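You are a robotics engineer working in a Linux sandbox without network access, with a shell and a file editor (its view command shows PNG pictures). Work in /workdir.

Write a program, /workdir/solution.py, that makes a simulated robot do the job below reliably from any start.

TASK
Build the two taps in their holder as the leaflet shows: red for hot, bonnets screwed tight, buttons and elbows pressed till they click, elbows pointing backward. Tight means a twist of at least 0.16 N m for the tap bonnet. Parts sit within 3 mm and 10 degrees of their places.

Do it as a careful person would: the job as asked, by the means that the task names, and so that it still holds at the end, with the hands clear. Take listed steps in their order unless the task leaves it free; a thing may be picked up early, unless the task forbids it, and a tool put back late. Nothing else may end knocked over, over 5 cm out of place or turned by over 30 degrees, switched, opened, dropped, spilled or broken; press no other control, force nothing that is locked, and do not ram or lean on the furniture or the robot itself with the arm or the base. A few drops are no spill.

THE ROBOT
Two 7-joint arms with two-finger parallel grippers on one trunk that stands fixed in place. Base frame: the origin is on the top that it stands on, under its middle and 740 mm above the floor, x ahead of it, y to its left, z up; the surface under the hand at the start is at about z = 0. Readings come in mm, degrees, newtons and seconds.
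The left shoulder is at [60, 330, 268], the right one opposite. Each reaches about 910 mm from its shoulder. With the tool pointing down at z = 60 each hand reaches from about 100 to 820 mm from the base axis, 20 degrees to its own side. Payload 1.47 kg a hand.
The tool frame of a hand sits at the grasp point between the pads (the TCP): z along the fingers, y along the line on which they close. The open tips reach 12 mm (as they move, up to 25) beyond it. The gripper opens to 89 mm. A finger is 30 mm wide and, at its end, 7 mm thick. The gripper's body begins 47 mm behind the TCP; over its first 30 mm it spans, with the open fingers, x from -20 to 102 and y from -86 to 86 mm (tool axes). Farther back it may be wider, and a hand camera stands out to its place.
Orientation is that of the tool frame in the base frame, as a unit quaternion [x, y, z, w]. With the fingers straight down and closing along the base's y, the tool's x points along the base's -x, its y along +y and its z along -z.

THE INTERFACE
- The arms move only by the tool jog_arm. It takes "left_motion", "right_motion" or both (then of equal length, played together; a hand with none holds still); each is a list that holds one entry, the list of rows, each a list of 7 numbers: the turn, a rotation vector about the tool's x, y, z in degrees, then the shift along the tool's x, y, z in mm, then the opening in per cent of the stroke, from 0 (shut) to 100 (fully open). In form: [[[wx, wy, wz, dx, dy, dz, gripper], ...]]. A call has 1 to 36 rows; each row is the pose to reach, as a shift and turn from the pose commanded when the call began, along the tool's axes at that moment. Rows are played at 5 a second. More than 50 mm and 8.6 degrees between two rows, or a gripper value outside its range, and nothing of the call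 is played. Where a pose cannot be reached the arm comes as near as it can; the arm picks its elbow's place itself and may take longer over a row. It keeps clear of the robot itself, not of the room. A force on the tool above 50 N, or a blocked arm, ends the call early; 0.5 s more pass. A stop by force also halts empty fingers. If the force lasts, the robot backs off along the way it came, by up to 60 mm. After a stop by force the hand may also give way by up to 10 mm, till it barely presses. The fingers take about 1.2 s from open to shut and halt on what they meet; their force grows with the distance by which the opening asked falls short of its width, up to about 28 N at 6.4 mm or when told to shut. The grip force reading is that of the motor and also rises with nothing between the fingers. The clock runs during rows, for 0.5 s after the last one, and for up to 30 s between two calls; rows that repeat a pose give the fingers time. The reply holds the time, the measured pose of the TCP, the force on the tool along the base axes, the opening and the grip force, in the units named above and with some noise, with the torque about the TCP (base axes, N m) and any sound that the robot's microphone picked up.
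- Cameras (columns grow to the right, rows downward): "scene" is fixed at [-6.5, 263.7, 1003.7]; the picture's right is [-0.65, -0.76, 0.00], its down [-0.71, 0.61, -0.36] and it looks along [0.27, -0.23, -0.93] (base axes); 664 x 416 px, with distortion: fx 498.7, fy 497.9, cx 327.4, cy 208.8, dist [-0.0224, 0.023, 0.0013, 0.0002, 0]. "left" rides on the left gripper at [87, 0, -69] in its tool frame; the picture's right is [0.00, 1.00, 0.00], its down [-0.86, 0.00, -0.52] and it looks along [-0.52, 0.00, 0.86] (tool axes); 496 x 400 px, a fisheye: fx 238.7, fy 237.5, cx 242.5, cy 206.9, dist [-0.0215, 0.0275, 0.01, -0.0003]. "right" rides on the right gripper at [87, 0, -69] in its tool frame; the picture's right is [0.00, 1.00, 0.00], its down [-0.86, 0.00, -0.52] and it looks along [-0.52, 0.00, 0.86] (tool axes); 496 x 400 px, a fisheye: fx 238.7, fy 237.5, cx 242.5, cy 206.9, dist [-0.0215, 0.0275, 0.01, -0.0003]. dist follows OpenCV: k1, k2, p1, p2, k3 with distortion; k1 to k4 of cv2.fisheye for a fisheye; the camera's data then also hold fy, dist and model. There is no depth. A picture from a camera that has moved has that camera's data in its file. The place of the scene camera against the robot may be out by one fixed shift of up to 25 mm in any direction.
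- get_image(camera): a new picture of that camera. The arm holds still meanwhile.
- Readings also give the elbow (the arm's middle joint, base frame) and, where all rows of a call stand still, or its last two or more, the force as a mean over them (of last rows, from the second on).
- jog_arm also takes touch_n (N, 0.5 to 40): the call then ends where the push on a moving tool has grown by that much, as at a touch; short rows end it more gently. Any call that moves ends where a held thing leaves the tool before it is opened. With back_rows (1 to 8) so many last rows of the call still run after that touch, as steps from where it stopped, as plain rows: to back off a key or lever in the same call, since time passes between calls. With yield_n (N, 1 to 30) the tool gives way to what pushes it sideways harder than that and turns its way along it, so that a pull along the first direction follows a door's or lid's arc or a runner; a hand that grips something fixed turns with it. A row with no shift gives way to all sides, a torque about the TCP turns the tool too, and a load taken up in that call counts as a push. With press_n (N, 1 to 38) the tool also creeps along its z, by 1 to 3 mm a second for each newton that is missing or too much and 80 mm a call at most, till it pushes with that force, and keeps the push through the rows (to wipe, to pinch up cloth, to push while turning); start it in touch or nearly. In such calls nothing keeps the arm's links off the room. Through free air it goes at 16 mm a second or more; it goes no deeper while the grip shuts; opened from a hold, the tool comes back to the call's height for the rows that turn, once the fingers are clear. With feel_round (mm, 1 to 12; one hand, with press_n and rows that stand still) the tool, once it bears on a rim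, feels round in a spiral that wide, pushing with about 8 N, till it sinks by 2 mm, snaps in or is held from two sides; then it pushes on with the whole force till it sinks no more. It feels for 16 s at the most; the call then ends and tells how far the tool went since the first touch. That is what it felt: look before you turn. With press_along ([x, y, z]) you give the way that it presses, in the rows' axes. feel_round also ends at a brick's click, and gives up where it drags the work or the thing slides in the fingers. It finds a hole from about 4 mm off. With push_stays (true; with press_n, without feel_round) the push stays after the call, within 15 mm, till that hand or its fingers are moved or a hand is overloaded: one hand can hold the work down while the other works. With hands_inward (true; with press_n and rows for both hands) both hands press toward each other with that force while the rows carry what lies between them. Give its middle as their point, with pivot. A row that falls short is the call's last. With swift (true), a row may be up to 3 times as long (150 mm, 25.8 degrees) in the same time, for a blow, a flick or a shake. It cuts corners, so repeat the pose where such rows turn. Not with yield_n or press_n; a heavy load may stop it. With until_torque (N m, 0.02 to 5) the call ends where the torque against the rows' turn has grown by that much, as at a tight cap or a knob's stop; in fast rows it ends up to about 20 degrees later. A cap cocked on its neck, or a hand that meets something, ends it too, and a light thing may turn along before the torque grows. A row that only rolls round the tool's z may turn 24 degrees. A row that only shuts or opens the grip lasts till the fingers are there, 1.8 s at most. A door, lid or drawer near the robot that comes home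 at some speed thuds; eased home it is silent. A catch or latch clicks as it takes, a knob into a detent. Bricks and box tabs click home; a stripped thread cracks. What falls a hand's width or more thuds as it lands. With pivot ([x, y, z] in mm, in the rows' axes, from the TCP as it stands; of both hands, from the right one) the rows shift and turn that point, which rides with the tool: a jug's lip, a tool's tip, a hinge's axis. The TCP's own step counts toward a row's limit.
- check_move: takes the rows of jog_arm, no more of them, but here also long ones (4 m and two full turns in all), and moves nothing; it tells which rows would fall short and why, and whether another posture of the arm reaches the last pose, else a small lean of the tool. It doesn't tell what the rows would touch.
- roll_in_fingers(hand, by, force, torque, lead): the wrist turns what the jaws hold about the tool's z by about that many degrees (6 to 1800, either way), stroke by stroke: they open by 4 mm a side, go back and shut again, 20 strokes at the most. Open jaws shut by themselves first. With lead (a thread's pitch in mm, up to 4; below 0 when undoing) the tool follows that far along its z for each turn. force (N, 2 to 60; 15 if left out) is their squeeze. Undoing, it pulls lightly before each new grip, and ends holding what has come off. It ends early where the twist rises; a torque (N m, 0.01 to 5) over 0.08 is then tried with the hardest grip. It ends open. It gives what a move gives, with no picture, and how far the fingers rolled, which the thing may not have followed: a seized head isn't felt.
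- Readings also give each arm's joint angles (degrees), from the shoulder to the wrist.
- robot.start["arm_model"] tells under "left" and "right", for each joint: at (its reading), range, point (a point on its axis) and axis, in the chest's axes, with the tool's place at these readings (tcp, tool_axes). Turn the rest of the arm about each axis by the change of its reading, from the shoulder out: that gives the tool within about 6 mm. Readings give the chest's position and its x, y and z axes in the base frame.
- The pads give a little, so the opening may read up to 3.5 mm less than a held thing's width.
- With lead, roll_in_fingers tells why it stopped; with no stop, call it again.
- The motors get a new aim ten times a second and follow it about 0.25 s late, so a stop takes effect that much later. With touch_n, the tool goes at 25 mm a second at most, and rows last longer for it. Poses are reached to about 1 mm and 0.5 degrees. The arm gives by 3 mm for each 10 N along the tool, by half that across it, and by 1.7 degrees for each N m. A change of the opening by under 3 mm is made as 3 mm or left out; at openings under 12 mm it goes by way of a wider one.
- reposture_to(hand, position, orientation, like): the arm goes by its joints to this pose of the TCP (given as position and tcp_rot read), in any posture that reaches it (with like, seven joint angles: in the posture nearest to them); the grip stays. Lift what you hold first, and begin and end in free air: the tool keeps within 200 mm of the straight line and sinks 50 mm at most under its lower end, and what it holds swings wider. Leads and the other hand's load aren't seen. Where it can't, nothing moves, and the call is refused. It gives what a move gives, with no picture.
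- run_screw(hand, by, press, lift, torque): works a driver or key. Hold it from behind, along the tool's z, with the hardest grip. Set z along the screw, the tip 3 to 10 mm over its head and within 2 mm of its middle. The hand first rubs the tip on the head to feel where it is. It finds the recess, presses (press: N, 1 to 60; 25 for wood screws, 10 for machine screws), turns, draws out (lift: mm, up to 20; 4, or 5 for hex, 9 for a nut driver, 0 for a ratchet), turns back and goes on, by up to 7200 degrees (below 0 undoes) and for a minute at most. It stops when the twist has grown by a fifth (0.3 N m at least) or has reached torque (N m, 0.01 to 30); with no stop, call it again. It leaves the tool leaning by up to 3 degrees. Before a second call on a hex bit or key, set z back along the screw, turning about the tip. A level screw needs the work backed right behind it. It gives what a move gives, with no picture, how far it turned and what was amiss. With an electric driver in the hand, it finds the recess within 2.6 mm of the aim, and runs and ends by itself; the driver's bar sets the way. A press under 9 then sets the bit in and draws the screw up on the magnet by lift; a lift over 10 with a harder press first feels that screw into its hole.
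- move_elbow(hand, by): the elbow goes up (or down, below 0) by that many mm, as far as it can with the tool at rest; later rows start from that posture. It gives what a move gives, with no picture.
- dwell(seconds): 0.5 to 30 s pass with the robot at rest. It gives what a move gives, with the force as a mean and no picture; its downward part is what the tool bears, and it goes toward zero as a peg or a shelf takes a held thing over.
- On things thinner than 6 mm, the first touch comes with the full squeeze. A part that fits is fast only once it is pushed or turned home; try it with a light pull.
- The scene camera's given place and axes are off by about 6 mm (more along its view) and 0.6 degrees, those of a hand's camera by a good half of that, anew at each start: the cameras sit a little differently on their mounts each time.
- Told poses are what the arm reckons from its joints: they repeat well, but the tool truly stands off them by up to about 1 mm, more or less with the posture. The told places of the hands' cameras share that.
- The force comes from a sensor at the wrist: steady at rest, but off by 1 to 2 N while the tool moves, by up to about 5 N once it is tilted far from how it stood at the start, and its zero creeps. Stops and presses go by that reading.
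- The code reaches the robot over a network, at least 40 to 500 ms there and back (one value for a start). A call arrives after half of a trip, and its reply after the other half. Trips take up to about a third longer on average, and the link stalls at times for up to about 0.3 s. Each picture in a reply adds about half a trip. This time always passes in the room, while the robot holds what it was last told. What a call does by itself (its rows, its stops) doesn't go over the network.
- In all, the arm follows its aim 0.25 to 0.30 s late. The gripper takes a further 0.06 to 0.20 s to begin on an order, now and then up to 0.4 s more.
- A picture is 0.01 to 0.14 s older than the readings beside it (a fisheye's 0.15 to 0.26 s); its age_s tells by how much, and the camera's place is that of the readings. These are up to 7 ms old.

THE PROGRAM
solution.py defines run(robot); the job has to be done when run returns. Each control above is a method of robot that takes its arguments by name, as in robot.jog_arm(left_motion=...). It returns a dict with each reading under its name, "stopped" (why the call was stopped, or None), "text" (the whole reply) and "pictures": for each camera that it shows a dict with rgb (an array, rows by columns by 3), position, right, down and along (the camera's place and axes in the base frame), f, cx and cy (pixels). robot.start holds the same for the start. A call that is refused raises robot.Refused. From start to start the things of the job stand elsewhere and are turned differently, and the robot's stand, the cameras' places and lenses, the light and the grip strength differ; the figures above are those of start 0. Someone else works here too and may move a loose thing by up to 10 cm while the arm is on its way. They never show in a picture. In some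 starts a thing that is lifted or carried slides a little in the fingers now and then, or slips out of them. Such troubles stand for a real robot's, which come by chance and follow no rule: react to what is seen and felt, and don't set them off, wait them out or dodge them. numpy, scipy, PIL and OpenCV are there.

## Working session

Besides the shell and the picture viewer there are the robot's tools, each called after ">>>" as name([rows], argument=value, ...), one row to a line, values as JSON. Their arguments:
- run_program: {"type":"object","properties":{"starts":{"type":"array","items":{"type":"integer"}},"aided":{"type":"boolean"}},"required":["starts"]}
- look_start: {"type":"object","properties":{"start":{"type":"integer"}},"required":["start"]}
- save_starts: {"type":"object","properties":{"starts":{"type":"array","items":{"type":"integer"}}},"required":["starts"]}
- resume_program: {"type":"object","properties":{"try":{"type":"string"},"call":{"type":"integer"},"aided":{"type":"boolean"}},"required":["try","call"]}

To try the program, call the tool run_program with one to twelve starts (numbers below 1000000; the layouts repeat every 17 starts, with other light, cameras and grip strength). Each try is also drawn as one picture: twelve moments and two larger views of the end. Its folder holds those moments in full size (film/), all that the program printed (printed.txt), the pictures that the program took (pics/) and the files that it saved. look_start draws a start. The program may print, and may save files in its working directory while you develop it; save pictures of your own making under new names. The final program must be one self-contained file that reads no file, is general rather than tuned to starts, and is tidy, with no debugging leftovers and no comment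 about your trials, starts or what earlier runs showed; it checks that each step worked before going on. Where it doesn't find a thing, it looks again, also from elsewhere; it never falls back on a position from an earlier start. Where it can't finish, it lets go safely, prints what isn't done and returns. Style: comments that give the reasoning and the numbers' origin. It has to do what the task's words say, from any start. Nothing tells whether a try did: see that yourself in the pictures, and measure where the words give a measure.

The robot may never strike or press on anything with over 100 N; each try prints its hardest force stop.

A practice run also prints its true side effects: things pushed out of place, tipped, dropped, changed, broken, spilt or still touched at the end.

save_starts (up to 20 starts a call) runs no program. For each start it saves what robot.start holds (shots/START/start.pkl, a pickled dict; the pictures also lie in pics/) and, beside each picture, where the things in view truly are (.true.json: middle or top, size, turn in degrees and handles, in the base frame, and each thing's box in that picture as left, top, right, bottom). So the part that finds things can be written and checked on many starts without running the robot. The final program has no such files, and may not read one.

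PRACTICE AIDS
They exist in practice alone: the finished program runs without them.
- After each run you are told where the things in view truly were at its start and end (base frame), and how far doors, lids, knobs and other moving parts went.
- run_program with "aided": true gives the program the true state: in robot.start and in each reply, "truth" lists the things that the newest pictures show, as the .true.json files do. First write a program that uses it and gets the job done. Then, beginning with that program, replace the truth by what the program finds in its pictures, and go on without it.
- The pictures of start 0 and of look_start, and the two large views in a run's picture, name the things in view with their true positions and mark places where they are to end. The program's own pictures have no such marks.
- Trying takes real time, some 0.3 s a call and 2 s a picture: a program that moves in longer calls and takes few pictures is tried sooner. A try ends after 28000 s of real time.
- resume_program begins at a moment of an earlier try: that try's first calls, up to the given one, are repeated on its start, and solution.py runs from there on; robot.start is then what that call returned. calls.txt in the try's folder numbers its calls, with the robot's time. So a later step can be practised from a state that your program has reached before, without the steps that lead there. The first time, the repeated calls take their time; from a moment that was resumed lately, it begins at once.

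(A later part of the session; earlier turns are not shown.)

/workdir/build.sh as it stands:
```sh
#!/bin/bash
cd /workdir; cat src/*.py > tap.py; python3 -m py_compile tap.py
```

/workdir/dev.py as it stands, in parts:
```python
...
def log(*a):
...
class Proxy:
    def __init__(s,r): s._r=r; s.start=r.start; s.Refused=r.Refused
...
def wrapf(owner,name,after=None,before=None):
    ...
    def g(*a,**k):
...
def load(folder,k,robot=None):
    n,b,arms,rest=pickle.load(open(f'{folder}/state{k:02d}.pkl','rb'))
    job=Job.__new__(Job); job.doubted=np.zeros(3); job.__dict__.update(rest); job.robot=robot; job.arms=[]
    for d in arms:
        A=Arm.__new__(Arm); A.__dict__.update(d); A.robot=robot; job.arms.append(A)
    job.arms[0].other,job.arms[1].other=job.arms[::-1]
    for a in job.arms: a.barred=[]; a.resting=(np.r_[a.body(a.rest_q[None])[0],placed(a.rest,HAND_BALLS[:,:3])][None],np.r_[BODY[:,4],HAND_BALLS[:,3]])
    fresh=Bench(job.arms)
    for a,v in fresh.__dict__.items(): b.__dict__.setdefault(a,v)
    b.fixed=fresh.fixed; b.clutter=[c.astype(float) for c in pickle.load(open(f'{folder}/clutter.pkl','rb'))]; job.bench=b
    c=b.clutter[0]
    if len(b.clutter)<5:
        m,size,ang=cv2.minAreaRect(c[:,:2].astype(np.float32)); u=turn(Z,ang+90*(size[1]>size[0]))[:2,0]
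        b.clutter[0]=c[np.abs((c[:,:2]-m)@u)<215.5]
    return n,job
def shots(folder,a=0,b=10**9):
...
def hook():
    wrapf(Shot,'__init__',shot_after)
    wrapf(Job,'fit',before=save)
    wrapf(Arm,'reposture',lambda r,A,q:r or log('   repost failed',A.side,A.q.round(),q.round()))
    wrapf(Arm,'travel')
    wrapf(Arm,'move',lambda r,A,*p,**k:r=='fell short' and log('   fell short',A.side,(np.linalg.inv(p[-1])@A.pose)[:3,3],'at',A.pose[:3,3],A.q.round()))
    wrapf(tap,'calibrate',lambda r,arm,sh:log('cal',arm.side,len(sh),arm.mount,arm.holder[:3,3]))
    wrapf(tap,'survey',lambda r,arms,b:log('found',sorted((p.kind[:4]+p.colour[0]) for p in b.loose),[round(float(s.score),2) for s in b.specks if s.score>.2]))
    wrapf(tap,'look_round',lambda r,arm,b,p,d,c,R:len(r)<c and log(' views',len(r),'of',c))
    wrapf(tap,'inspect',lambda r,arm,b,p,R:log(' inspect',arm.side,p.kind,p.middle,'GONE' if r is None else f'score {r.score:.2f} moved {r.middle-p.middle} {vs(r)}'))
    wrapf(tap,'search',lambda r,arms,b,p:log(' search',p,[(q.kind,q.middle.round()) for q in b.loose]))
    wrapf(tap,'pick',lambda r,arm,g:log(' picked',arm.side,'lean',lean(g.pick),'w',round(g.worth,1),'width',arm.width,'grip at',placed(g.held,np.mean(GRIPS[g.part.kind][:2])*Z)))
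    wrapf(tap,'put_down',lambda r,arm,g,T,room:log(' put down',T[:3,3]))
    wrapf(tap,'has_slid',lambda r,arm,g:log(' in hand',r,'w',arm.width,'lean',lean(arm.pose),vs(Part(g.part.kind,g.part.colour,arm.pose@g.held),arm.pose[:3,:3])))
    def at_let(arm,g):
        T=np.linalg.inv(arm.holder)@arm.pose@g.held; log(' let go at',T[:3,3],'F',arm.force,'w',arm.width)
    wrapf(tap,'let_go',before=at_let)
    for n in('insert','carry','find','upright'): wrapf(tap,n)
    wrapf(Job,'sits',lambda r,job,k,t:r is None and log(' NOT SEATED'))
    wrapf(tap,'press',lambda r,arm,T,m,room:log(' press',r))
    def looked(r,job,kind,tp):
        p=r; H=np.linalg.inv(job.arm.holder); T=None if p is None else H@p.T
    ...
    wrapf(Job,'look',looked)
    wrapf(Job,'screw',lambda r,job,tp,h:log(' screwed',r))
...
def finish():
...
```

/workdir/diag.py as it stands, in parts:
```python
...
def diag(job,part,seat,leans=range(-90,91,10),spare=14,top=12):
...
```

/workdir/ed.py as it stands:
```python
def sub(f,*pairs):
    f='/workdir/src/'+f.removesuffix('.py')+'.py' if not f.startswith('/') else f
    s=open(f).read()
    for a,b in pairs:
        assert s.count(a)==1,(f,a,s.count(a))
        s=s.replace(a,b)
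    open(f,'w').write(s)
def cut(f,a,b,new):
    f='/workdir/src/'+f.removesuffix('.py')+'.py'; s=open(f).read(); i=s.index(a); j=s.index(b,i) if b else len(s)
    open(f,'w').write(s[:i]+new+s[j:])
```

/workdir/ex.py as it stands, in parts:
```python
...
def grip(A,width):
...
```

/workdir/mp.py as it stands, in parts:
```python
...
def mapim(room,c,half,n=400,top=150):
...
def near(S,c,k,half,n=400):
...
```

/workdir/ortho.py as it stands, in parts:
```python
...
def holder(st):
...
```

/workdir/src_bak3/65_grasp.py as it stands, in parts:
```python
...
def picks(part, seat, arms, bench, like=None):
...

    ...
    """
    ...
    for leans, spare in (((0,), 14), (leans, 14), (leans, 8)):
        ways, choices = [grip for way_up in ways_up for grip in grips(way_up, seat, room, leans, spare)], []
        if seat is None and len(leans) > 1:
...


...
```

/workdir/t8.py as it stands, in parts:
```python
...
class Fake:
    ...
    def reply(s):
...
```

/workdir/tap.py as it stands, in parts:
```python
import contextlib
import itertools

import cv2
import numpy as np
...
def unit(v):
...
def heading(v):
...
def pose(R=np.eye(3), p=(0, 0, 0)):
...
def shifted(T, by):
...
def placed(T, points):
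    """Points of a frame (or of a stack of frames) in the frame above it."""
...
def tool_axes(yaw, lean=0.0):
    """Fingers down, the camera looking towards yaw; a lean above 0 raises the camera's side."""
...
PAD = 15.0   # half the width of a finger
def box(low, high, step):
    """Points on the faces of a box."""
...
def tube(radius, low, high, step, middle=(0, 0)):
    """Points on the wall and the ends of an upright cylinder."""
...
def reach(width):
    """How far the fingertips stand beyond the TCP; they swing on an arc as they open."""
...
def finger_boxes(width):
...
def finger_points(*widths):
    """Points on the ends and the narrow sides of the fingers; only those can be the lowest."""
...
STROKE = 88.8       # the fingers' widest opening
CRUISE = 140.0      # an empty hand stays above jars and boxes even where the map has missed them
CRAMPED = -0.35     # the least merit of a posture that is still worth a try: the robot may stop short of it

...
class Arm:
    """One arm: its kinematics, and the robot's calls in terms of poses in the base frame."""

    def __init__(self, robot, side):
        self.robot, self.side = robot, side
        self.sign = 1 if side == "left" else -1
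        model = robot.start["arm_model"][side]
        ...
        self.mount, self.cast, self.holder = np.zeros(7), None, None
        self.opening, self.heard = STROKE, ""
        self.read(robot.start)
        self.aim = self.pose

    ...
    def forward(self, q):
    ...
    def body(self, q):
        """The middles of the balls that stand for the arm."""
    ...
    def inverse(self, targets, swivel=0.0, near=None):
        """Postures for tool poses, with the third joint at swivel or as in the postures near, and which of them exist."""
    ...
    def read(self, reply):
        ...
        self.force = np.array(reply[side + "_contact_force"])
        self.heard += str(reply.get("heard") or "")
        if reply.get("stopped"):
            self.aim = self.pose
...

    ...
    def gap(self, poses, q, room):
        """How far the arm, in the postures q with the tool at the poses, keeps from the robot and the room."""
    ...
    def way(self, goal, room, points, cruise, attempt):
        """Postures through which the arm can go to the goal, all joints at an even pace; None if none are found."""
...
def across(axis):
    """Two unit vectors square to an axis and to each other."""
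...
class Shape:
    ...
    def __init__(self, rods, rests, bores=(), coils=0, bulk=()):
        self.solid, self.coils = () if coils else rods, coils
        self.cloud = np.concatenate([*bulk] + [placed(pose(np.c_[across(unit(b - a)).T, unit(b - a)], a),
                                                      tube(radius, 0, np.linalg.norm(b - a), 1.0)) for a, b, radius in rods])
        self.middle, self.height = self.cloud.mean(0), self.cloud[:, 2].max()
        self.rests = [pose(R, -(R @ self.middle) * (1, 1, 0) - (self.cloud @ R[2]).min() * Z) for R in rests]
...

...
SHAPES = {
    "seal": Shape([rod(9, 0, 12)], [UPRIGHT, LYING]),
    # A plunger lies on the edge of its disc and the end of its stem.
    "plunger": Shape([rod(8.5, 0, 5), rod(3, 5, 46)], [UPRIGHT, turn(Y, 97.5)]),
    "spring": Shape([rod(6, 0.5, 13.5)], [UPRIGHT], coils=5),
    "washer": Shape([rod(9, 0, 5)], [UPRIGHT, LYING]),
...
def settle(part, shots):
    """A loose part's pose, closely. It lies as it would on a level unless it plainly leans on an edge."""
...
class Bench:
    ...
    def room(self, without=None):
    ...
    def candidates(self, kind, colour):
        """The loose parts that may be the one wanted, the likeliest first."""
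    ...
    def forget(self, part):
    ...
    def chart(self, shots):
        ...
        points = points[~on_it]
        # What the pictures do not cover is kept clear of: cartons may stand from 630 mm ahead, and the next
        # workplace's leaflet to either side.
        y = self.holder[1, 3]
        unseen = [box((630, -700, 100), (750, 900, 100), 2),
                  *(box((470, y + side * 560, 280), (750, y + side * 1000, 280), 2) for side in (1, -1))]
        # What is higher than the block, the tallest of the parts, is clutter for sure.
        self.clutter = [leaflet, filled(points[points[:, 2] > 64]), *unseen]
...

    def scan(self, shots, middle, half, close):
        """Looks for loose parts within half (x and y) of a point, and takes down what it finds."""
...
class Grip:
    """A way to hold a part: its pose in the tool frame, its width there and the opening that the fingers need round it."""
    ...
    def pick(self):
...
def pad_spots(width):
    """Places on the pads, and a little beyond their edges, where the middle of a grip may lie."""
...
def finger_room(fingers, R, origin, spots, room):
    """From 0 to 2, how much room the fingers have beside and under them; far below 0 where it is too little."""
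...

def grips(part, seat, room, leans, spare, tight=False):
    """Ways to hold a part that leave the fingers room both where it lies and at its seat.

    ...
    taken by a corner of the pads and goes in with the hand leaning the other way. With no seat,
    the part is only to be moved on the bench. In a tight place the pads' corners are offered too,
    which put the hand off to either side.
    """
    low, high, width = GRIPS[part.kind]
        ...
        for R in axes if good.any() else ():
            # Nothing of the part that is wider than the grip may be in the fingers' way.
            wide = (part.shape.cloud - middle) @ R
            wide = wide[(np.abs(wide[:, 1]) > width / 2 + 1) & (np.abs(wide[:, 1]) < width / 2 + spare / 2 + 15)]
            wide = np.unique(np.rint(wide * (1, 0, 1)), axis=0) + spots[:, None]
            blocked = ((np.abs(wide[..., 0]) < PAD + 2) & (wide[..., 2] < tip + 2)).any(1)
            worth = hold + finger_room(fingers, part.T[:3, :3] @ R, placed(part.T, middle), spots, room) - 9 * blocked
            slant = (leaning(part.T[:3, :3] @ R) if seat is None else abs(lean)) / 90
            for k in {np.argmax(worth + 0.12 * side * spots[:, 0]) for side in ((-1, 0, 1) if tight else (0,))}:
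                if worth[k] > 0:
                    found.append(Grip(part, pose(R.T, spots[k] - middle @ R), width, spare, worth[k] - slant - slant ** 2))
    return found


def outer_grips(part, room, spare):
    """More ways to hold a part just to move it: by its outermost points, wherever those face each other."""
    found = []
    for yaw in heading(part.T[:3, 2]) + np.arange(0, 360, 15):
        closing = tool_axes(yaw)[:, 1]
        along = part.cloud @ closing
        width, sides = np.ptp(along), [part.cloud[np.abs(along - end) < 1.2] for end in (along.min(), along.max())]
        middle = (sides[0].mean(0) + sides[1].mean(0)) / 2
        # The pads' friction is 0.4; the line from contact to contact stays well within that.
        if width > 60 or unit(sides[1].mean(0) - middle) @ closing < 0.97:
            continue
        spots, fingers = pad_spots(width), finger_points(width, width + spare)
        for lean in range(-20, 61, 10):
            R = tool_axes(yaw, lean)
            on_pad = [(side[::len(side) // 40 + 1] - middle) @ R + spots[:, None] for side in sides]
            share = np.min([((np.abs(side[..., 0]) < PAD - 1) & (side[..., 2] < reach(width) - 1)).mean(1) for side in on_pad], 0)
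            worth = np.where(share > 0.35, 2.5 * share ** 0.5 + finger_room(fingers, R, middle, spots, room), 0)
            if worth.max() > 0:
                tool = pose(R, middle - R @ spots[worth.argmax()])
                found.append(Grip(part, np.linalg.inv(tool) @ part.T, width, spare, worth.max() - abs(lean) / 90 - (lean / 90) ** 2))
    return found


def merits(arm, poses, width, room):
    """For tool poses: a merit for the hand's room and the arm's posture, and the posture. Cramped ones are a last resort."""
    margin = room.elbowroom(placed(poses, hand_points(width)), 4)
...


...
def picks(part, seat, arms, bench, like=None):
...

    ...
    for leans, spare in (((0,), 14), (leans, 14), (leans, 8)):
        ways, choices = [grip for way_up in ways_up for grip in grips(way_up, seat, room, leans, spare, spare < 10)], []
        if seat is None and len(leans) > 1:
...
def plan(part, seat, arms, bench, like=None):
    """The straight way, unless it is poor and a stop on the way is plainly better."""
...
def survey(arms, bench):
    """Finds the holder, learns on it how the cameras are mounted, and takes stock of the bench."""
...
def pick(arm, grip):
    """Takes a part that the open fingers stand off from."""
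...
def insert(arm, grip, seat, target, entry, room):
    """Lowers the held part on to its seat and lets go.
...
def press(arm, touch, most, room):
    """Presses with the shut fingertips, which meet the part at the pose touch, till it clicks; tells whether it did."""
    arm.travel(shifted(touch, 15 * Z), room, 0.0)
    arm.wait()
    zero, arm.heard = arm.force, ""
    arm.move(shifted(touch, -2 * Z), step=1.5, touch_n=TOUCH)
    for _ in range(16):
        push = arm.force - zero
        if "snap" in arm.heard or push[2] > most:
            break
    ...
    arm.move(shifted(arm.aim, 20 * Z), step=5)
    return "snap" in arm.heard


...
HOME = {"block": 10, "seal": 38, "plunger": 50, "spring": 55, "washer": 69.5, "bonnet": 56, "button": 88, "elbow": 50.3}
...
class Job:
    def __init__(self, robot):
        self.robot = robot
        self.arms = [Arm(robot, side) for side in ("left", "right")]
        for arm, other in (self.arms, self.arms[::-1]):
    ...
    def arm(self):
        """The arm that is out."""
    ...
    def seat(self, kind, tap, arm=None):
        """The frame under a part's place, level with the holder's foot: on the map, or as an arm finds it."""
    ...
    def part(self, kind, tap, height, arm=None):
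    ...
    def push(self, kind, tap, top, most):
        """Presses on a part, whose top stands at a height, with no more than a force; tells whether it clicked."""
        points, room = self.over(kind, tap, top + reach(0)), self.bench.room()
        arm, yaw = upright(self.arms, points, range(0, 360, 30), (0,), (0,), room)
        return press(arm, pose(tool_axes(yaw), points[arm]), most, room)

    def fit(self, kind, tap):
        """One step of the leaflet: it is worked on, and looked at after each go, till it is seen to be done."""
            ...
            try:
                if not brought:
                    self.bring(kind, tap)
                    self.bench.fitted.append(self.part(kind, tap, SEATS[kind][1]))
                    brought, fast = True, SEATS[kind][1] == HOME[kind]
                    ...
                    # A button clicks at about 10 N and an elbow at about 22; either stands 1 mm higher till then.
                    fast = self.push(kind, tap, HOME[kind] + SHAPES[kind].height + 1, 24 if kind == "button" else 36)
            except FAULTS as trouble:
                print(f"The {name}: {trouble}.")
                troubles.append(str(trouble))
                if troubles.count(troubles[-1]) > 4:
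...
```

View /workdir/v/a.png

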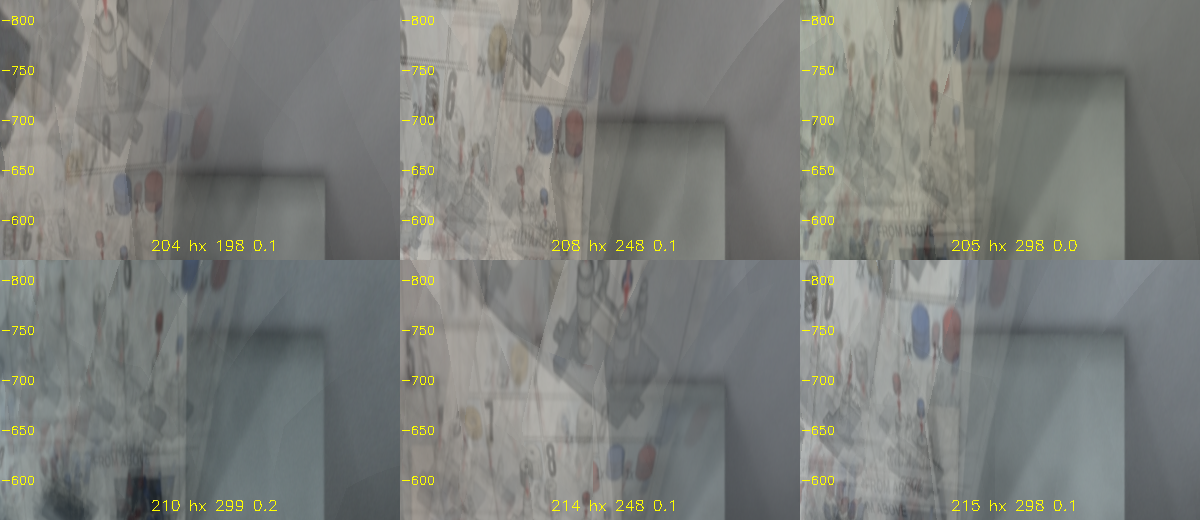

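```bash
cd /workdir; cat > e.py <<'EOF'
from mc import *
import diag as D
for run,a,c in (('runs/037_start204',389,402),('runs/034_start136',0,0)):
    n,job=load(run,3); b=job.bench; part=b.candidates('plunger','red')[0]
    if not a:
        L=[l for l in open(run+'/log.txt') if 'inspect' in l and 'plunger' in l]; c=int(L[0].split()[0]); a=n+1; print(L[0][:100])
    sh=shots(run,a,c); b.forget(part); b.scan(sh,part.middle,np.full(2,90),close=True); part=b.candidates('plunger','red')[0]; b.forget(part); part=settle(part,sh); b.loose.append(part)
    print(part.middle,part.T[:3,2]*10,part.T[:3,3],[(p.kind,(p.middle-part.middle).round()) for p in b.loose+b.specks if 0<np.linalg.norm(p.middle-part.middle)<130])
    P=plan(part,job.seat('plunger','red'),job.arms,b); print(P.worth,P.arm and (P.arm.side,lean(P.grip.pick),heading(P.grip.pick[:3,1])-90))
    D.diag(job,part,None,leans=range(-150,151,10),spare=8,top=6)
    pickle.dump(part,open(f'v/p{run[-3:]}.pkl','wb'))
    if a==389:
        ims=[mapim(b.room(),part.middle,200,400,300)]+near(sh,part.middle,2,110,400)
        cv2.imwrite('v/a.png',np.concatenate(ims,1)[...,::-1].clip(0,255).astype(np.uint8))
EOF
python3 e.py
```

```text
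[108.4 249.2   7.2] [-9.9 -0.  -1.3] [121.  249.2   8.9] [('spring', array([112., -23.,   6.])), ('spring', array([112.,  39.,   6.]))]
-inf None
33 grips
left yaw 0 lean 60 w 3.2 hand 1 14 50 [ 3. 18. 18.] [14. 13.  4.] [ -39.   22.   50.  157.   -1.   68. -161.]
right yaw 0 lean 60 w 3.2 hand 1 14 0 [ 3. 18. 11.] [37. 39. 41.] [  64.   60.    0.   72.   51.   87. -138.]
left yaw 0 lean 40 w 3.1 hand 8 14 0 [-0.  9. 17.] [4. 5. 8.] [  23.  -12.    0.  172.   17.   59. -171.]
right yaw 0 lean 50 w 3.3 hand 14 25 0 [  2.  14. -11.] [39. 40. 43.] [  67.   53.    0.   79.   46.   78. -136.]
right yaw 0 lean 30 w 3.1 hand 8 8 0 [ -8.   5. -13.] [48. 49. 52.] [  74.   42.    0.   91.   34.   60. -127.]
left yaw 0 lean 42 w 1.8 hand 8 8 0 [-14.  -2.   8.] [4. 5. 8.] [  24.  -12.    0.  173.   18.   60. -171.]
9 rows
 350  inspect left plunger [109.7 247.5   7.4] score 0.79 moved [-0.4 -0.3 -0.5] true-est [-0.1  0.9
[109.3 247.2   6.9] [-9.9 -0.1 -1.3] [121.9 247.3   8.6] [('spring', array([27., 56., -1.])), ('spring', array([113., -23.,   6.])), ('spring', array([111.,  37.,   6.]))]
0.5778055636882854 ('left', 40, np.float64(0.6459515237951052))
38 grips
left yaw 1 lean 60 w 3.2 hand 2 14 50 [ 6. 20. 19.] [15. 13.  4.] [ -39.   22.   50.  156.   -1.   68. -160.]
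right yaw 1 lean 60 w 3.2 hand 2 14 0 [ 6. 20. 12.] [37. 39. 41.] [  64.   60.    0.   71.   51.   88. -138.]
left yaw 1 lean 40 w 3.5 hand 8 14 0 [ 2. 11. 20.] [4. 5. 8.] [  23.  -12.    0.  172.   17.   58. -171.]
right yaw 1 lean 50 w 3.3 hand 14 25 0 [  4.  15. -10.] [39. 40. 43.] [  67.   53.    0.   79.   46.   78. -136.]
right yaw 1 lean 30 w 3.4 hand 8 8 0 [ -4.   8. -11.] [48. 49. 52.] [  74.   42.    0.   91.   33.   61. -127.]
right yaw 1 lean 53 w 1.5 hand 8 14 0 [-11.   1. -13.] [38. 39. 42.] [  68.   53.    0.   81.   49.   78. -137.]
13 rows
```

View /workdir/v/a.png

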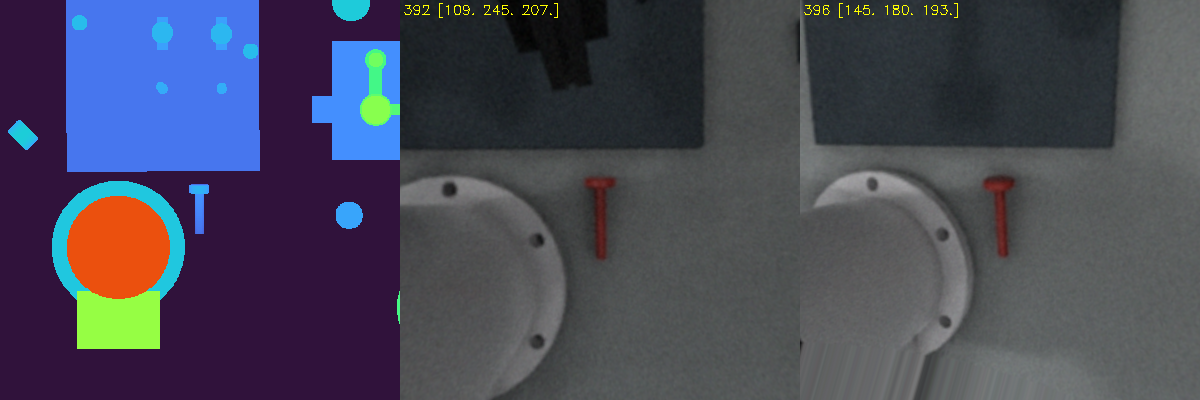

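```bash
cd /workdir && cat > e.py <<'EOF'
from ed import *
sub('40_parts',('''        self.cloud = np.concatenate([*bulk] + [placed(pose(np.c_[across(unit(b - a)).T, unit(b - a)], a),
                                                      tube(radius, 0, np.linalg.norm(b - a), 1.0)) for a, b, radius in rods])
''','''        self.pieces = [placed(pose(np.c_[across(unit(b - a)).T, unit(b - a)], a), tube(radius, 0, np.linalg.norm(b - a), 1.0))
                       for a, b, radius in rods]
        self.cloud = np.concatenate([*bulk, *self.pieces])
'''))
cut('65_grasp','def outer_grips(','def merits(','''def outer_grips(part, room, spare):
    """More ways to hold a part just to move it: by the outermost points of it or of one piece, wherever those face each other."""
    found, pieces = [], part.shape.pieces if 1 < len(part.shape.pieces) < 4 else []
    for piece, yaw in itertools.product([part.shape.cloud, *pieces], heading(part.T[:3, 2]) + np.arange(0, 360, 15)):
        cloud, closing = placed(part.T, piece), tool_axes(yaw)[:, 1]
        along = cloud @ closing
        width, sides = np.ptp(along), [cloud[np.abs(along - end) < 1.2] for end in (along.min(), along.max())]
        middle = (sides[0].mean(0) + sides[1].mean(0)) / 2
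        # The pads' friction is 0.4; the line from contact to contact stays well within that.
        if width > 60 or unit(sides[1].mean(0) - middle) @ closing < 0.97:
            continue
        spots, fingers = pad_spots(width), finger_points(width, width + spare)
        for lean in range(-30, 61, 10):
            R = tool_axes(yaw, lean)
            on_pad = [(side[::len(side) // 40 + 1] - middle) @ R + spots[:, None] for side in sides]
            share = np.min([((np.abs(side[..., 0]) < PAD - 1) & (side[..., 2] < reach(width) - 1)).mean(1) for side in on_pad], 0)
            share *= ~in_the_way((part.cloud - middle) @ R, spots, width, spare)
            worth = np.where(share > 0.35, 2.5 * share ** 0.5 + finger_room(fingers, R, middle, spots, room), 0)
            for k in best_spots(worth, spots, spare):
                held = np.linalg.inv(pose(R, middle - R @ spots[k])) @ part.T
                found.append(Grip(part, held, width, spare, worth[k] - abs(lean) / 90 - (lean / 90) ** 2))
    return found


''')
sub('65_grasp',('''            # Nothing of the part that is wider than the grip may be in the fingers' way.
            wide = (part.shape.cloud - middle) @ R
            wide = wide[(np.abs(wide[:, 1]) > width / 2 + 1) & (np.abs(wide[:, 1]) < width / 2 + spare / 2 + 15)]
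            wide = np.unique(np.rint(wide * (1, 0, 1)), axis=0) + spots[:, None]
            blocked = ((np.abs(wide[..., 0]) < PAD + 2) & (wide[..., 2] < tip + 2)).any(1)
''','''            blocked = in_the_way((part.shape.cloud - middle) @ R, spots, width, spare)
'''),('''            for k in {np.argmax(worth + 0.12 * side * spots[:, 0]) for side in ((-1, 0, 1) if tight else (0,))}:
                if worth[k] > 0:
                    found.append(Grip(part, pose(R.T, spots[k] - middle @ R), width, spare, worth[k] - slant - slant ** 2))
''','''            found += [Grip(part, pose(R.T, spots[k] - middle @ R), width, spare, worth[k] - slant - slant ** 2)
                      for k in best_spots(worth, spots, spare)]
'''),('''def grips(part, seat, room, leans, spare, tight=False):''','''def in_the_way(cloud, spots, width, spare):
    """For each spot, whether something of the part, given about the grip's middle, stands out where the fingers come."""
    wide = cloud[(np.abs(cloud[:, 1]) > width / 2 + 1) & (np.abs(cloud[:, 1]) < width / 2 + spare / 2 + 15)]
    wide = np.unique(np.rint(wide * (1, 0, 1)), axis=0) + spots[:, None]
    return ((np.abs(wide[..., 0]) < PAD + 2) & (wide[..., 2] < reach(width) + 2)).any(1)


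def best_spots(worth, spots, spare):
    """The best spot. In a tight place the pads' corners are offered too, which put the hand off to either side."""
    sides = (-1, 0, 1) if spare < 10 else (0,)
    return [k for k in {np.argmax(np.where(worth > 0, worth + 0.12 * side * spots[:, 0], -np.inf)) for side in sides} if worth[k] > 0]


def grips(part, seat, room, leans, spare):'''),
('''the part is only to be moved on the bench. In a tight place the pads' corners are offered too,
    which put the hand off to either side.
''','''the part is only to be moved on the bench.
'''),('leans, spare, spare < 10)]','leans, spare)]'))
sub('60_finding',('''        # What the pictures do not cover is kept clear of: cartons may stand from 630 mm ahead, and the next
        # workplace's leaflet to either side.
        y = self.holder[1, 3]
        unseen = [box((630, -700, 100), (750, 900, 100), 2),
                  *(box((470, y + side * 560, 280), (750, y + side * 1000, 280), 2) for side in (1, -1))]
''','''        # What the pictures do not cover is kept clear of: the wall 445 mm behind the holder, the bins along it,
        # cartons from 630 mm ahead of the robot, and the next workplace's leaflet to either side.
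        x, y = self.holder[:2, 3]
        unseen = [box((x + 445, -1000, 2000), (850, 1000, 2000), 2), box((min(x + 395, 630), -700, 100), (750, 900, 100), 2),
                  *(box((x + 170, y + side * 560, 280), (750, y + side * 1000, 280), 2) for side in (1, -1))]
'''))
EOF
python3 e.py && ./build.sh && cat > e.py <<'EOF'
from mc import *
import diag as D
for run,k,kind in (('runs/037_start204',3,'plunger'),('runs/034_start136',3,'plunger'),('runs/034_start151',13,'elbow')):
    n,job=load(run,k); b=job.bench; b.forget(b.candidates(kind,'red')[0]); part=pickle.load(open(f'v/p{run[-3:]}.pkl','rb')); b.loose.append(part)
    t=time.time(); P=plan(part,job.seat(kind,'red'),job.arms,b); print(P.worth,P.arm and (P.arm.side,lean(P.grip.pick),heading(P.grip.pick[:3,1])-90,P.grip.width,P.grip.open),time.time()-t)
    D.diag(job,part,None,leans=range(-150,151,10),spare=8,top=7)
EOF
python3 e.py
```

```text
0.4031290998472111 ('left', -30, np.float64(-194.75292296426312), np.float64(17.70523378952811), np.float64(25.70523378952811)) 5.9078474044799805
219 grips
left yaw -195 lean -30 w 3.0 hand 8 25 0 [ 4. 10. 18.] [ 3.  7. 10.] [ 34. -23.   0. 178.  12.  55.  10.]
left yaw 0 lean 60 w 3.2 hand 1 14 50 [ 3. 18. 18.] [14. 13.  4.] [ -39.   22.   50.  157.   -1.   68. -161.]
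right yaw 0 lean 60 w 3.2 hand 1 14 0 [ 3. 18. 11.] [37. 39. 41.] [  64.   60.    0.   72.   51.   87. -138.]
left yaw 0 lean 60 w 3.2 hand 1 14 50 [ 3. 18. 18.] [14. 13.  4.] [ -39.   22.   50.  157.   -1.   68. -161.]
right yaw 0 lean 60 w 3.2 hand 1 14 0 [ 3. 18. 11.] [37. 39. 41.] [  64.   60.    0.   72.   51.   87. -138.]
left yaw -15 lean 40 w 3.1 hand 3 14 -25 [ 3. 14. 22.] [ 6.  7. 13.] [  54.  -10.  -25.  170.    7.   58. -169.]
right yaw -195 lean -30 w 3.0 hand 8 25 0 [ 4. 10.  2.] [80. 81. 82.] [ 75.  38.   0. 100.  41.  50.  61.]
63 rows
0.8520691891341262 ('left', 40, np.float64(0.6459515237951052), np.float64(16.993975389098722), np.float64(24.993975389098722)) 5.8718931674957275
228 grips
left yaw -14 lean 40 w 3.1 hand 5 14 -25 [ 6. 17. 25.] [ 5.  7. 13.] [  55.  -10.  -25.  169.    8.   58. -170.]
left yaw 1 lean 60 w 3.2 hand 2 14 50 [ 6. 20. 19.] [15. 13.  4.] [ -39.   22.   50.  156.   -1.   68. -160.]
right yaw 1 lean 60 w 3.2 hand 2 14 0 [ 6. 20. 12.] [37. 39. 41.] [  64.   60.    0.   71.   51.   88. -138.]
left yaw 1 lean 60 w 3.2 hand 2 14 50 [ 6. 20. 19.] [15. 13.  4.] [ -39.   22.   50.  156.   -1.   68. -160.]
right yaw 1 lean 60 w 3.2 hand 2 14 0 [ 6. 20. 12.] [37. 39. 41.] [  64.   60.    0.   71.   51.   88. -138.]
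left yaw -14 lean 40 w 3.2 hand 3 14 -25 [ 4. 15. 23.] [ 6.  7. 13.] [  55.  -10.  -25.  170.    8.   58. -169.]
left yaw -194 lean -30 w 3.4 hand 14 25 25 [ 4. 10. 18.] [ 4.  7. 11.] [ 15. -25.  25. 177.  25.  58.   2.]
79 rows
-inf None 8.396280527114868
80 grips
right yaw -70 lean 60 w 2.1 hand 25 14 50 [-1. 17. 23.] [14. 13.  3.] [-113.   23.   50.  155.   -6.   70. -161.]
1 rows
```

```bash
cd /workdir && grep -A9 "==== 3" runs/034_start136/log.txt | cut -c1-150; grep -A7 "==== 3" runs/033*/log.txt | cut -c1-150; python3 - <<'EOF'
import pickle,glob
f=glob.glob('/workdir/runs/032*/bounds.pkl'); print(f)
B=pickle.load(open(f[0],'rb')); print(len(B)); print([type(x) for x in B[0]], [str(x)[:150] for x in B[0]])
EOF
```

```text
 335 ==== 3 plunger red t516 cpu28
 350  inspect left plunger [109.7 247.5   7.4] score 0.79 moved [-0.4 -0.3 -0.5] true-est [-0.1  0.9  0.4] tilt 98/97
 359  picked left lean 40 w 3.5 width 17.1 grip at [ 6.1 -0.  39.2]
 371  let go at [  22.7 -226.3    9.6] F [0.4 0.4 0.2] w 17.1
 374  put down [ 219.9 -197.6    9.1]
 390  inspect left plunger [ 220.  -210.2    7.4] score 0.84 moved [-0.3 -0.2 -0.1] true-est [0.4 0.7 0. ] tilt 98/97
 398  picked left lean -12 w 4.7 width 5.9 grip at [-1.4  0.  25.7]
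 411  let go at [ 130.5 -247.9    9.1] F [0.  0.8 0.3] w 5.9
 414  put down [ 328.8 -219.2    9.1]
 431  inspect right plunger [ 320.  -210.2    7.4] score 0.79 moved [0.2 1.1 0.1] true-est [-0.  -0.2 -0.2] tilt 98/97
 333 ==== 3 plunger red t0 cpu0
 347  inspect left plunger [110.  247.6   7.4] score 0.81 moved [-1.1 -0.4 -0.4] true-est [0.3 0.9 0.4] tilt 98/97
 355 TROUBLE in pick the fingers did not get to the plunger
 372  inspect left plunger [108.9 247.2   7. ] score 0.82 moved [ 0.3 -0.1 -0.1] true-est [0.  1.  0.4] tilt 98/97
 372 TROUBLE in find no way was found to take it to its place
 386  inspect left plunger [109.2 247.1   6.9] score 0.79 moved [-0.1  0.1 -0.2] true-est [0.2 0.9 0.7] tilt 98/97
 393 TROUBLE in pick the fingers did not get to the plunger
 410  inspect left plunger [109.1 247.2   6.7] score 0.84 moved [ 0.2 -0.1  0.1] true-est [-0.1  1.   0.6] tilt 98/98
['/workdir/runs/032_start139/bounds.pkl']
195
[<class 'str'>, <class 'str'>, <class 'numpy.ndarray'>, <class 'numpy.ndarray'>, <class 'float'>, <class 'str'>, <class 'str'>, <class 'numpy.ndarray'>] ['right', 'base', '[   1.7  -43.6  -20.9  159.3   -4.9   94.3 -161.1]', '[[-7.44932235e-01  4.61020459e-01 -4.82219972e-01  1.74700000e+02]\n [ 3.88463195e-01  8.87386329e-01  2.48277764e-01 -3.58000000e+02]\n [ 5.42376540e-0', '0.0', 'fell short', "right hand would fall short: row 13, 14, 15, 16, 17, 18, 19, 20, 21, 22, 23, 24, 25 (row 13: the arm would meet the robot's body; short by 6.0 mm and ", '[[-7.45145368e-01  4.63334368e-01 -4.79666179e-01  2.44691736e+02]\n [ 3.89593626e-01  8.86183538e-01  2.50789838e-01 -3.75623842e+02]\n [ 5.41271823e-0']
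```

```bash
cd /workdir && cat > e.py <<'EOF'
from mc import *
n,job=load('runs/030_start139',0); B=pickle.load(open('runs/032_start139/bounds.pkl','rb'))
rows=[]
for side,what,q,T,w,stop,text,T0 in B:
    if what!='base' or stop!='fell short' or "robot's body" not in text: continue
    arm=job.arms[side=='right']; balls=arm.body(q[None])[0]; near_=BODY[:,0]<=2
    H=placed(T,HAND_BALLS[:,:3]); d=np.linalg.norm(H[:,None]-balls[near_],axis=2)-HAND_BALLS[:,3,None]-BODY[near_,4]
    far=BODY[:,0]>=5; d2=(np.linalg.norm(balls[far][:,None]-balls[near_],axis=2)-BODY[far,4,None]-BODY[near_,4]).min()
    i,j=np.unravel_index(d.argmin(),d.shape)
    F=placed(T,np.concatenate([box(*c,3) for c in finger_boxes(w)])); r=np.linalg.norm((F-arm.foot)[:,:2],axis=1); k=r.argmin()
    rad=unit((F[k]-arm.foot)*(1,1,0))@T[:3,:3]
    if T[2,3]<70: rows.append((round(d.min()),i%5 if i<10 else i,j,round(d2),'w',round(w),'rmin',round(r[k]),'z',round(F[k,2]),'rad',(rad*10).round().astype(int),'q4',round(q[3])))
for r in sorted(rows,key=lambda r:r[0]): print(*r)
EOF
python3 e.py
```

```text
Traceback (most recent call last):
  File "/workdir/e.py", line 4, in <module>
    for side,what,q,T,w,stop,text,T0 in B:
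        ^^^^^^^^^^^^^^^^^^^^^^^^^^^^
TypeError: cannot unpack non-iterable NoneType object
```

```bash
cd /workdir && sed -i 's/for side,what,q,T,w,stop,text,T0 in B:/for side,what,q,T,w,stop,text,T0 in filter(None,B):/; s/if what!=.base. or stop!=.fell short. or "robot.s body" not in text: continue/if what!="base" or stop!="fell short": continue/' e.py && python3 e.py
```

```text
-15 1 1 97 w 0 rmin 66 z 55 rad [ 5 -6 -6] q4 164
-9 3 1 28 w 0 rmin 111 z 28 rad [ 0 10  0] q4 178
-5 3 1 42 w 0 rmin 103 z 45 rad [ 0 10  0] q4 176
-4 3 1 34 w 0 rmin 85 z 49 rad [ 4  9 -2] q4 181
-3 1 1 72 w 0 rmin 78 z 34 rad [ 4  8 -4] q4 172
-3 1 1 34 w 0 rmin 74 z 23 rad [ 7  6 -3] q4 181
-2 3 1 65 w 30 rmin 78 z 33 rad [-2 -9 -2] q4 175
-2 1 1 58 w 0 rmin 78 z 32 rad [ 5 -8 -4] q4 175
-1 3 1 34 w 0 rmin 107 z 58 rad [  0 -10   0] q4 181
1 3 1 41 w 0 rmin 104 z 31 rad [ 2 10 -1] q4 180
2 3 1 51 w 0 rmin 89 z 53 rad [ 3 -9 -2] q4 176
3 3 1 42 w 30 rmin 75 z 30 rad [-6 -7 -3] q4 180
4 3 1 54 w 0 rmin 122 z 62 rad [  0 -10   0] q4 177
4 3 1 44 w 30 rmin 76 z 50 rad [-5 -9 -3] q4 179
5 10 3 50 w 30 rmin 101 z 22 rad [-8  4 -3] q4 178
5 10 3 45 w 30 rmin 97 z 42 rad [-8  5 -3] q4 179
6 1 1 83 w 30 rmin 77 z 29 rad [ 8  0 -6] q4 169
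6 1 1 107 w 30 rmin 78 z 55 rad [ 6  4 -7] q4 161
7 1 1 56 w 30 rmin 78 z 50 rad [ 6 -7 -4] q4 176
7 1 1 35 w 30 rmin 82 z 42 rad [ 9  1 -4] q4 181
8 1 1 74 w 30 rmin 80 z 28 rad [ 8  1 -5] q4 173
8 1 1 45 w 0 rmin 80 z 24 rad [ 9  1 -4] q4 179
9 1 1 35 w 30 rmin 80 z 22 rad [ 9 -1 -3] q4 181
10 3 1 31 w 30 rmin 114 z 62 rad [  0 -10   0] q4 177
10 0 1 73 w 30 rmin 79 z 33 rad [-5  8 -4] q4 172
10 3 1 74 w 30 rmin 114 z 57 rad [  0 -10   0] q4 172
11 1 1 81 w 30 rmin 83 z 47 rad [ 8 -4 -5] q4 171
11 3 1 40 w 30 rmin 111 z 28 rad [ 0 10  0] q4 176
12 10 3 28 w 30 rmin 117 z 39 rad [-8  5 -2] q4 181
12 1 1 52 w 30 rmin 85 z 44 rad [ 7 -6 -4] q4 177
12 3 1 37 w 30 rmin 107 z 32 rad [  1 -10   0] q4 177
13 3 1 63 w 30 rmin 110 z 41 rad [ 0 10  0] q4 171
```

```bash
cd /workdir && cat > e.py <<'EOF'
from mc import *
n,job=load('runs/034_start151',13); arm=job.arms[1]
def rep(arm,q,w):
    T=arm.forward(q[None])[0][0]; balls=arm.body(q[None])[0]; near_=BODY[:,0]<=2
    H=placed(T,HAND_BALLS[:,:3]); d=np.linalg.norm(H[:,None]-balls[near_],axis=2)-HAND_BALLS[:,3,None]-BODY[near_,4]
    i,j=np.unravel_index(d.argmin(),d.shape)
    F=placed(T,np.concatenate([box(*c,3) for c in finger_boxes(w)])); r=np.linalg.norm((F-arm.foot)[:,:2],axis=1); k=r.argmin()
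    print(T[:3,3],lean(T),'gap',round(d.min()),i,j,'rmin',round(r[k]),'z',round(F[k,2]))
for q in ([-30,-26,1,174,1,62,0],[-33,-22,2,177,0,55,-2],[-33,-23,2,176,0,57,-2]): rep(arm,np.array(q,float),0)
# fit: the robot's model as one ball per fingertip + ball/capsule of the foot
B=[b for b in pickle.load(open('runs/032_start139/bounds.pkl','rb')) if b and b[1]=='base' and b[5]=='fell short']
n,job=load('runs/030_start139',0); D=[]
for side,what,q,T,w,stop,text,T0 in B:
    a=job.arms[side=='right']; F=placed(T,np.concatenate([box(*c,3) for c in finger_boxes(w)])); r=np.linalg.norm((F-a.foot)[:,:2],axis=1)
    if r.min()<90 and T[2,3]<120: D.append((shifted(T,-a.foot),w,round(r.min())))
print(len(D))
def res(x):
    o=[]
    for T,w,_ in D:
        P=placed(T,np.array([(sx*x[4],s*(w/2*x[5]+x[0]),z) for s in(1,-1) for sx in (1,-1) for z in (x[1],x[2])])); o.append(np.linalg.norm(P[:,:2],axis=1).min()-x[3])
    return np.array(o)
for x0 in ([5,15,-10,90,5,1],[10,20,0,85,12,1],[5,10,-20,95,0,1]):
    f=optimize.least_squares(res,x0,loss='soft_l1'); print(f.x,res(f.x).round())
EOF
python3 e.py
```

```text
[ 155.5 -381.4   53. ] -30 gap 10 1 1 rmin 83 z 39
[ 140.8 -382.5   29.8] -30 gap 4 6 1 rmin 71 z 16
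[ 144.6 -384.8   36.3] -30 gap 6 6 1 rmin 75 z 23
36
[ 4.3  2.  -2.  94.1 11.7  0.8] [  1.   8.   3.   6.  -5.  -0.  -8.   4.  -0.   0.  -6.  -2.   1.   2.   6.  -0.   2.   8.   7.  -3.  -9.  -0.  -1.  -0. -11.  -0.   1.   4.   5.  -3.   0.   1.  -3.  -6.  -2. -10.]
[  4.3   2.  -17.5  94.1  11.7   0.8] [  1.   8.   3.   6.  -5.  -0.  -8.   4.  -0.   0.  -6.  -2.   1.   2.   6.  -0.   2.   8.   7.  -3.  -9.  -0.  -1.  -0. -11.  -0.   1.   4.   5.  -3.   0.   1.  -3.  -6.  -2. -10.]
[  4.3   2.  -19.6  94.1  11.7   0.8] [  1.   8.   3.   6.  -5.  -0.  -8.   4.  -0.   0.  -6.  -2.   1.   2.   6.  -0.   2.   8.   7.  -3.  -9.  -0.  -1.  -0. -11.  -0.   1.   4.   5.  -3.   0.   1.  -3.  -6.  -2. -10.]
```

```bash
cd /workdir && cat > e.py <<'EOF'
from ed import *
sub('65_grasp',('''stays well within that.
        if width > 60 or unit(sides[1].mean(0) - middle) @ closing < 0.97:''','''stays within that.
        if width > 60 or unit(sides[1].mean(0) - middle) @ closing < 0.955:'''))
sub('30_arm',('CRAMPED = -0.35 ','CRAMPED = -0.55 '),
('''    def __init__(self, robot, side):
        self.robot, self.side = robot, side
''','''    def __init__(self, robot, side, clicks):
        self.robot, self.side = robot, side
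        self.clicks = clicks   # what was heard of catches: True where one took, False where one came undone
'''),
('''        self.opening, self.heard = STROKE, ""
''','''        self.opening = STROKE
'''),
('''        self.heard += str(reply.get("heard") or "")
''','''        self.clicks += [sound == "snap" for sound in re.findall("snap|pop", str(reply.get("heard")))]
'''))
sub('10_base',('import itertools\n','import itertools\nimport re\n'))
sub('75_handling',('''till it clicks; tells whether it did."""''','''till it clicks or bears a force."""'''),
('''    zero, arm.heard = arm.force, ""
''','''    zero, heard = arm.force, len(arm.clicks)
'''),('''if "snap" in arm.heard or push[2] > most:''','''if any(arm.clicks[heard:]) or push[2] > most:'''),
('''    return "snap" in arm.heard
''',''))
sub('80_job',('''        self.robot = robot
        self.arms = [Arm(robot, side) for side in ("left", "right")]''','''        self.clicks = []
        self.arms = [Arm(robot, side, self.clicks) for side in ("left", "right")]'''),
('''with no more than a force; tells whether it clicked."""''','''with no more than a force."""'''),
('''        return press(arm, pose''','''        press(arm, pose'''),
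('''                if not brought:
''','''                if not brought:
                    self.clicks.clear()
'''),
('''                    fast = self.push(kind, tap, HOME[kind] + SHAPES[kind].height + 1, 24 if kind == "button" else 36)
''','''                    self.push(kind, tap, HOME[kind] + SHAPES[kind].height + 1, 24 if kind == "button" else 36)
                    # The click may also have come earlier, as the part was set on.
                    fast = self.clicks[-1:] == [True]
'''))
sub('/workdir/dev.py',("log(' press',r)","log(' press',arm.clicks,arm.force)"),
("    for a in job.arms: a.barred=[];","    job.clicks=[]\n    for a in job.arms: a.clicks=job.clicks; a.barred=[];"))
EOF
python3 e.py && ./build.sh && cat > solution.py <<'EOF'
import sys
sys.path.insert(0,'/workdir')
from dev import *
class Done(Exception): pass
def run(robot):
    hook(); robot=Proxy(robot); job=Job(robot)
    def stop(*a): raise Done
    wrapf(tap,'put_down',stop)
    wrapf(tap,'pick',before=lambda arm,g:log(' try',arm.side,'lean',lean(g.pick),'yaw',round(heading(g.pick[:3,1])-90),'open',round(g.open),arm.q.round(),'gap',arm.gap(g.pick[None],arm.inverse(g.pick[None],near=arm.q[None])[0],job.bench.room())))
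    try:
        tap.survey(job.arms,job.bench); job.fit('plunger','red')
    except Done: print('relayed')
    except Trouble as e: print('Stopped',e)
    except Exception: log(traceback.format_exc()); print('CRASH',traceback.format_exc()[-150:])
    finish()
EOF
grep -h "thud\|pop\|snap\|crack\|click" runs/03[47]*/log.txt | sed 's/\[.*//' | awk '{print $NF}' | sort | uniq -c
```

```text
      1 pop
     88 snap
      1 thud
```

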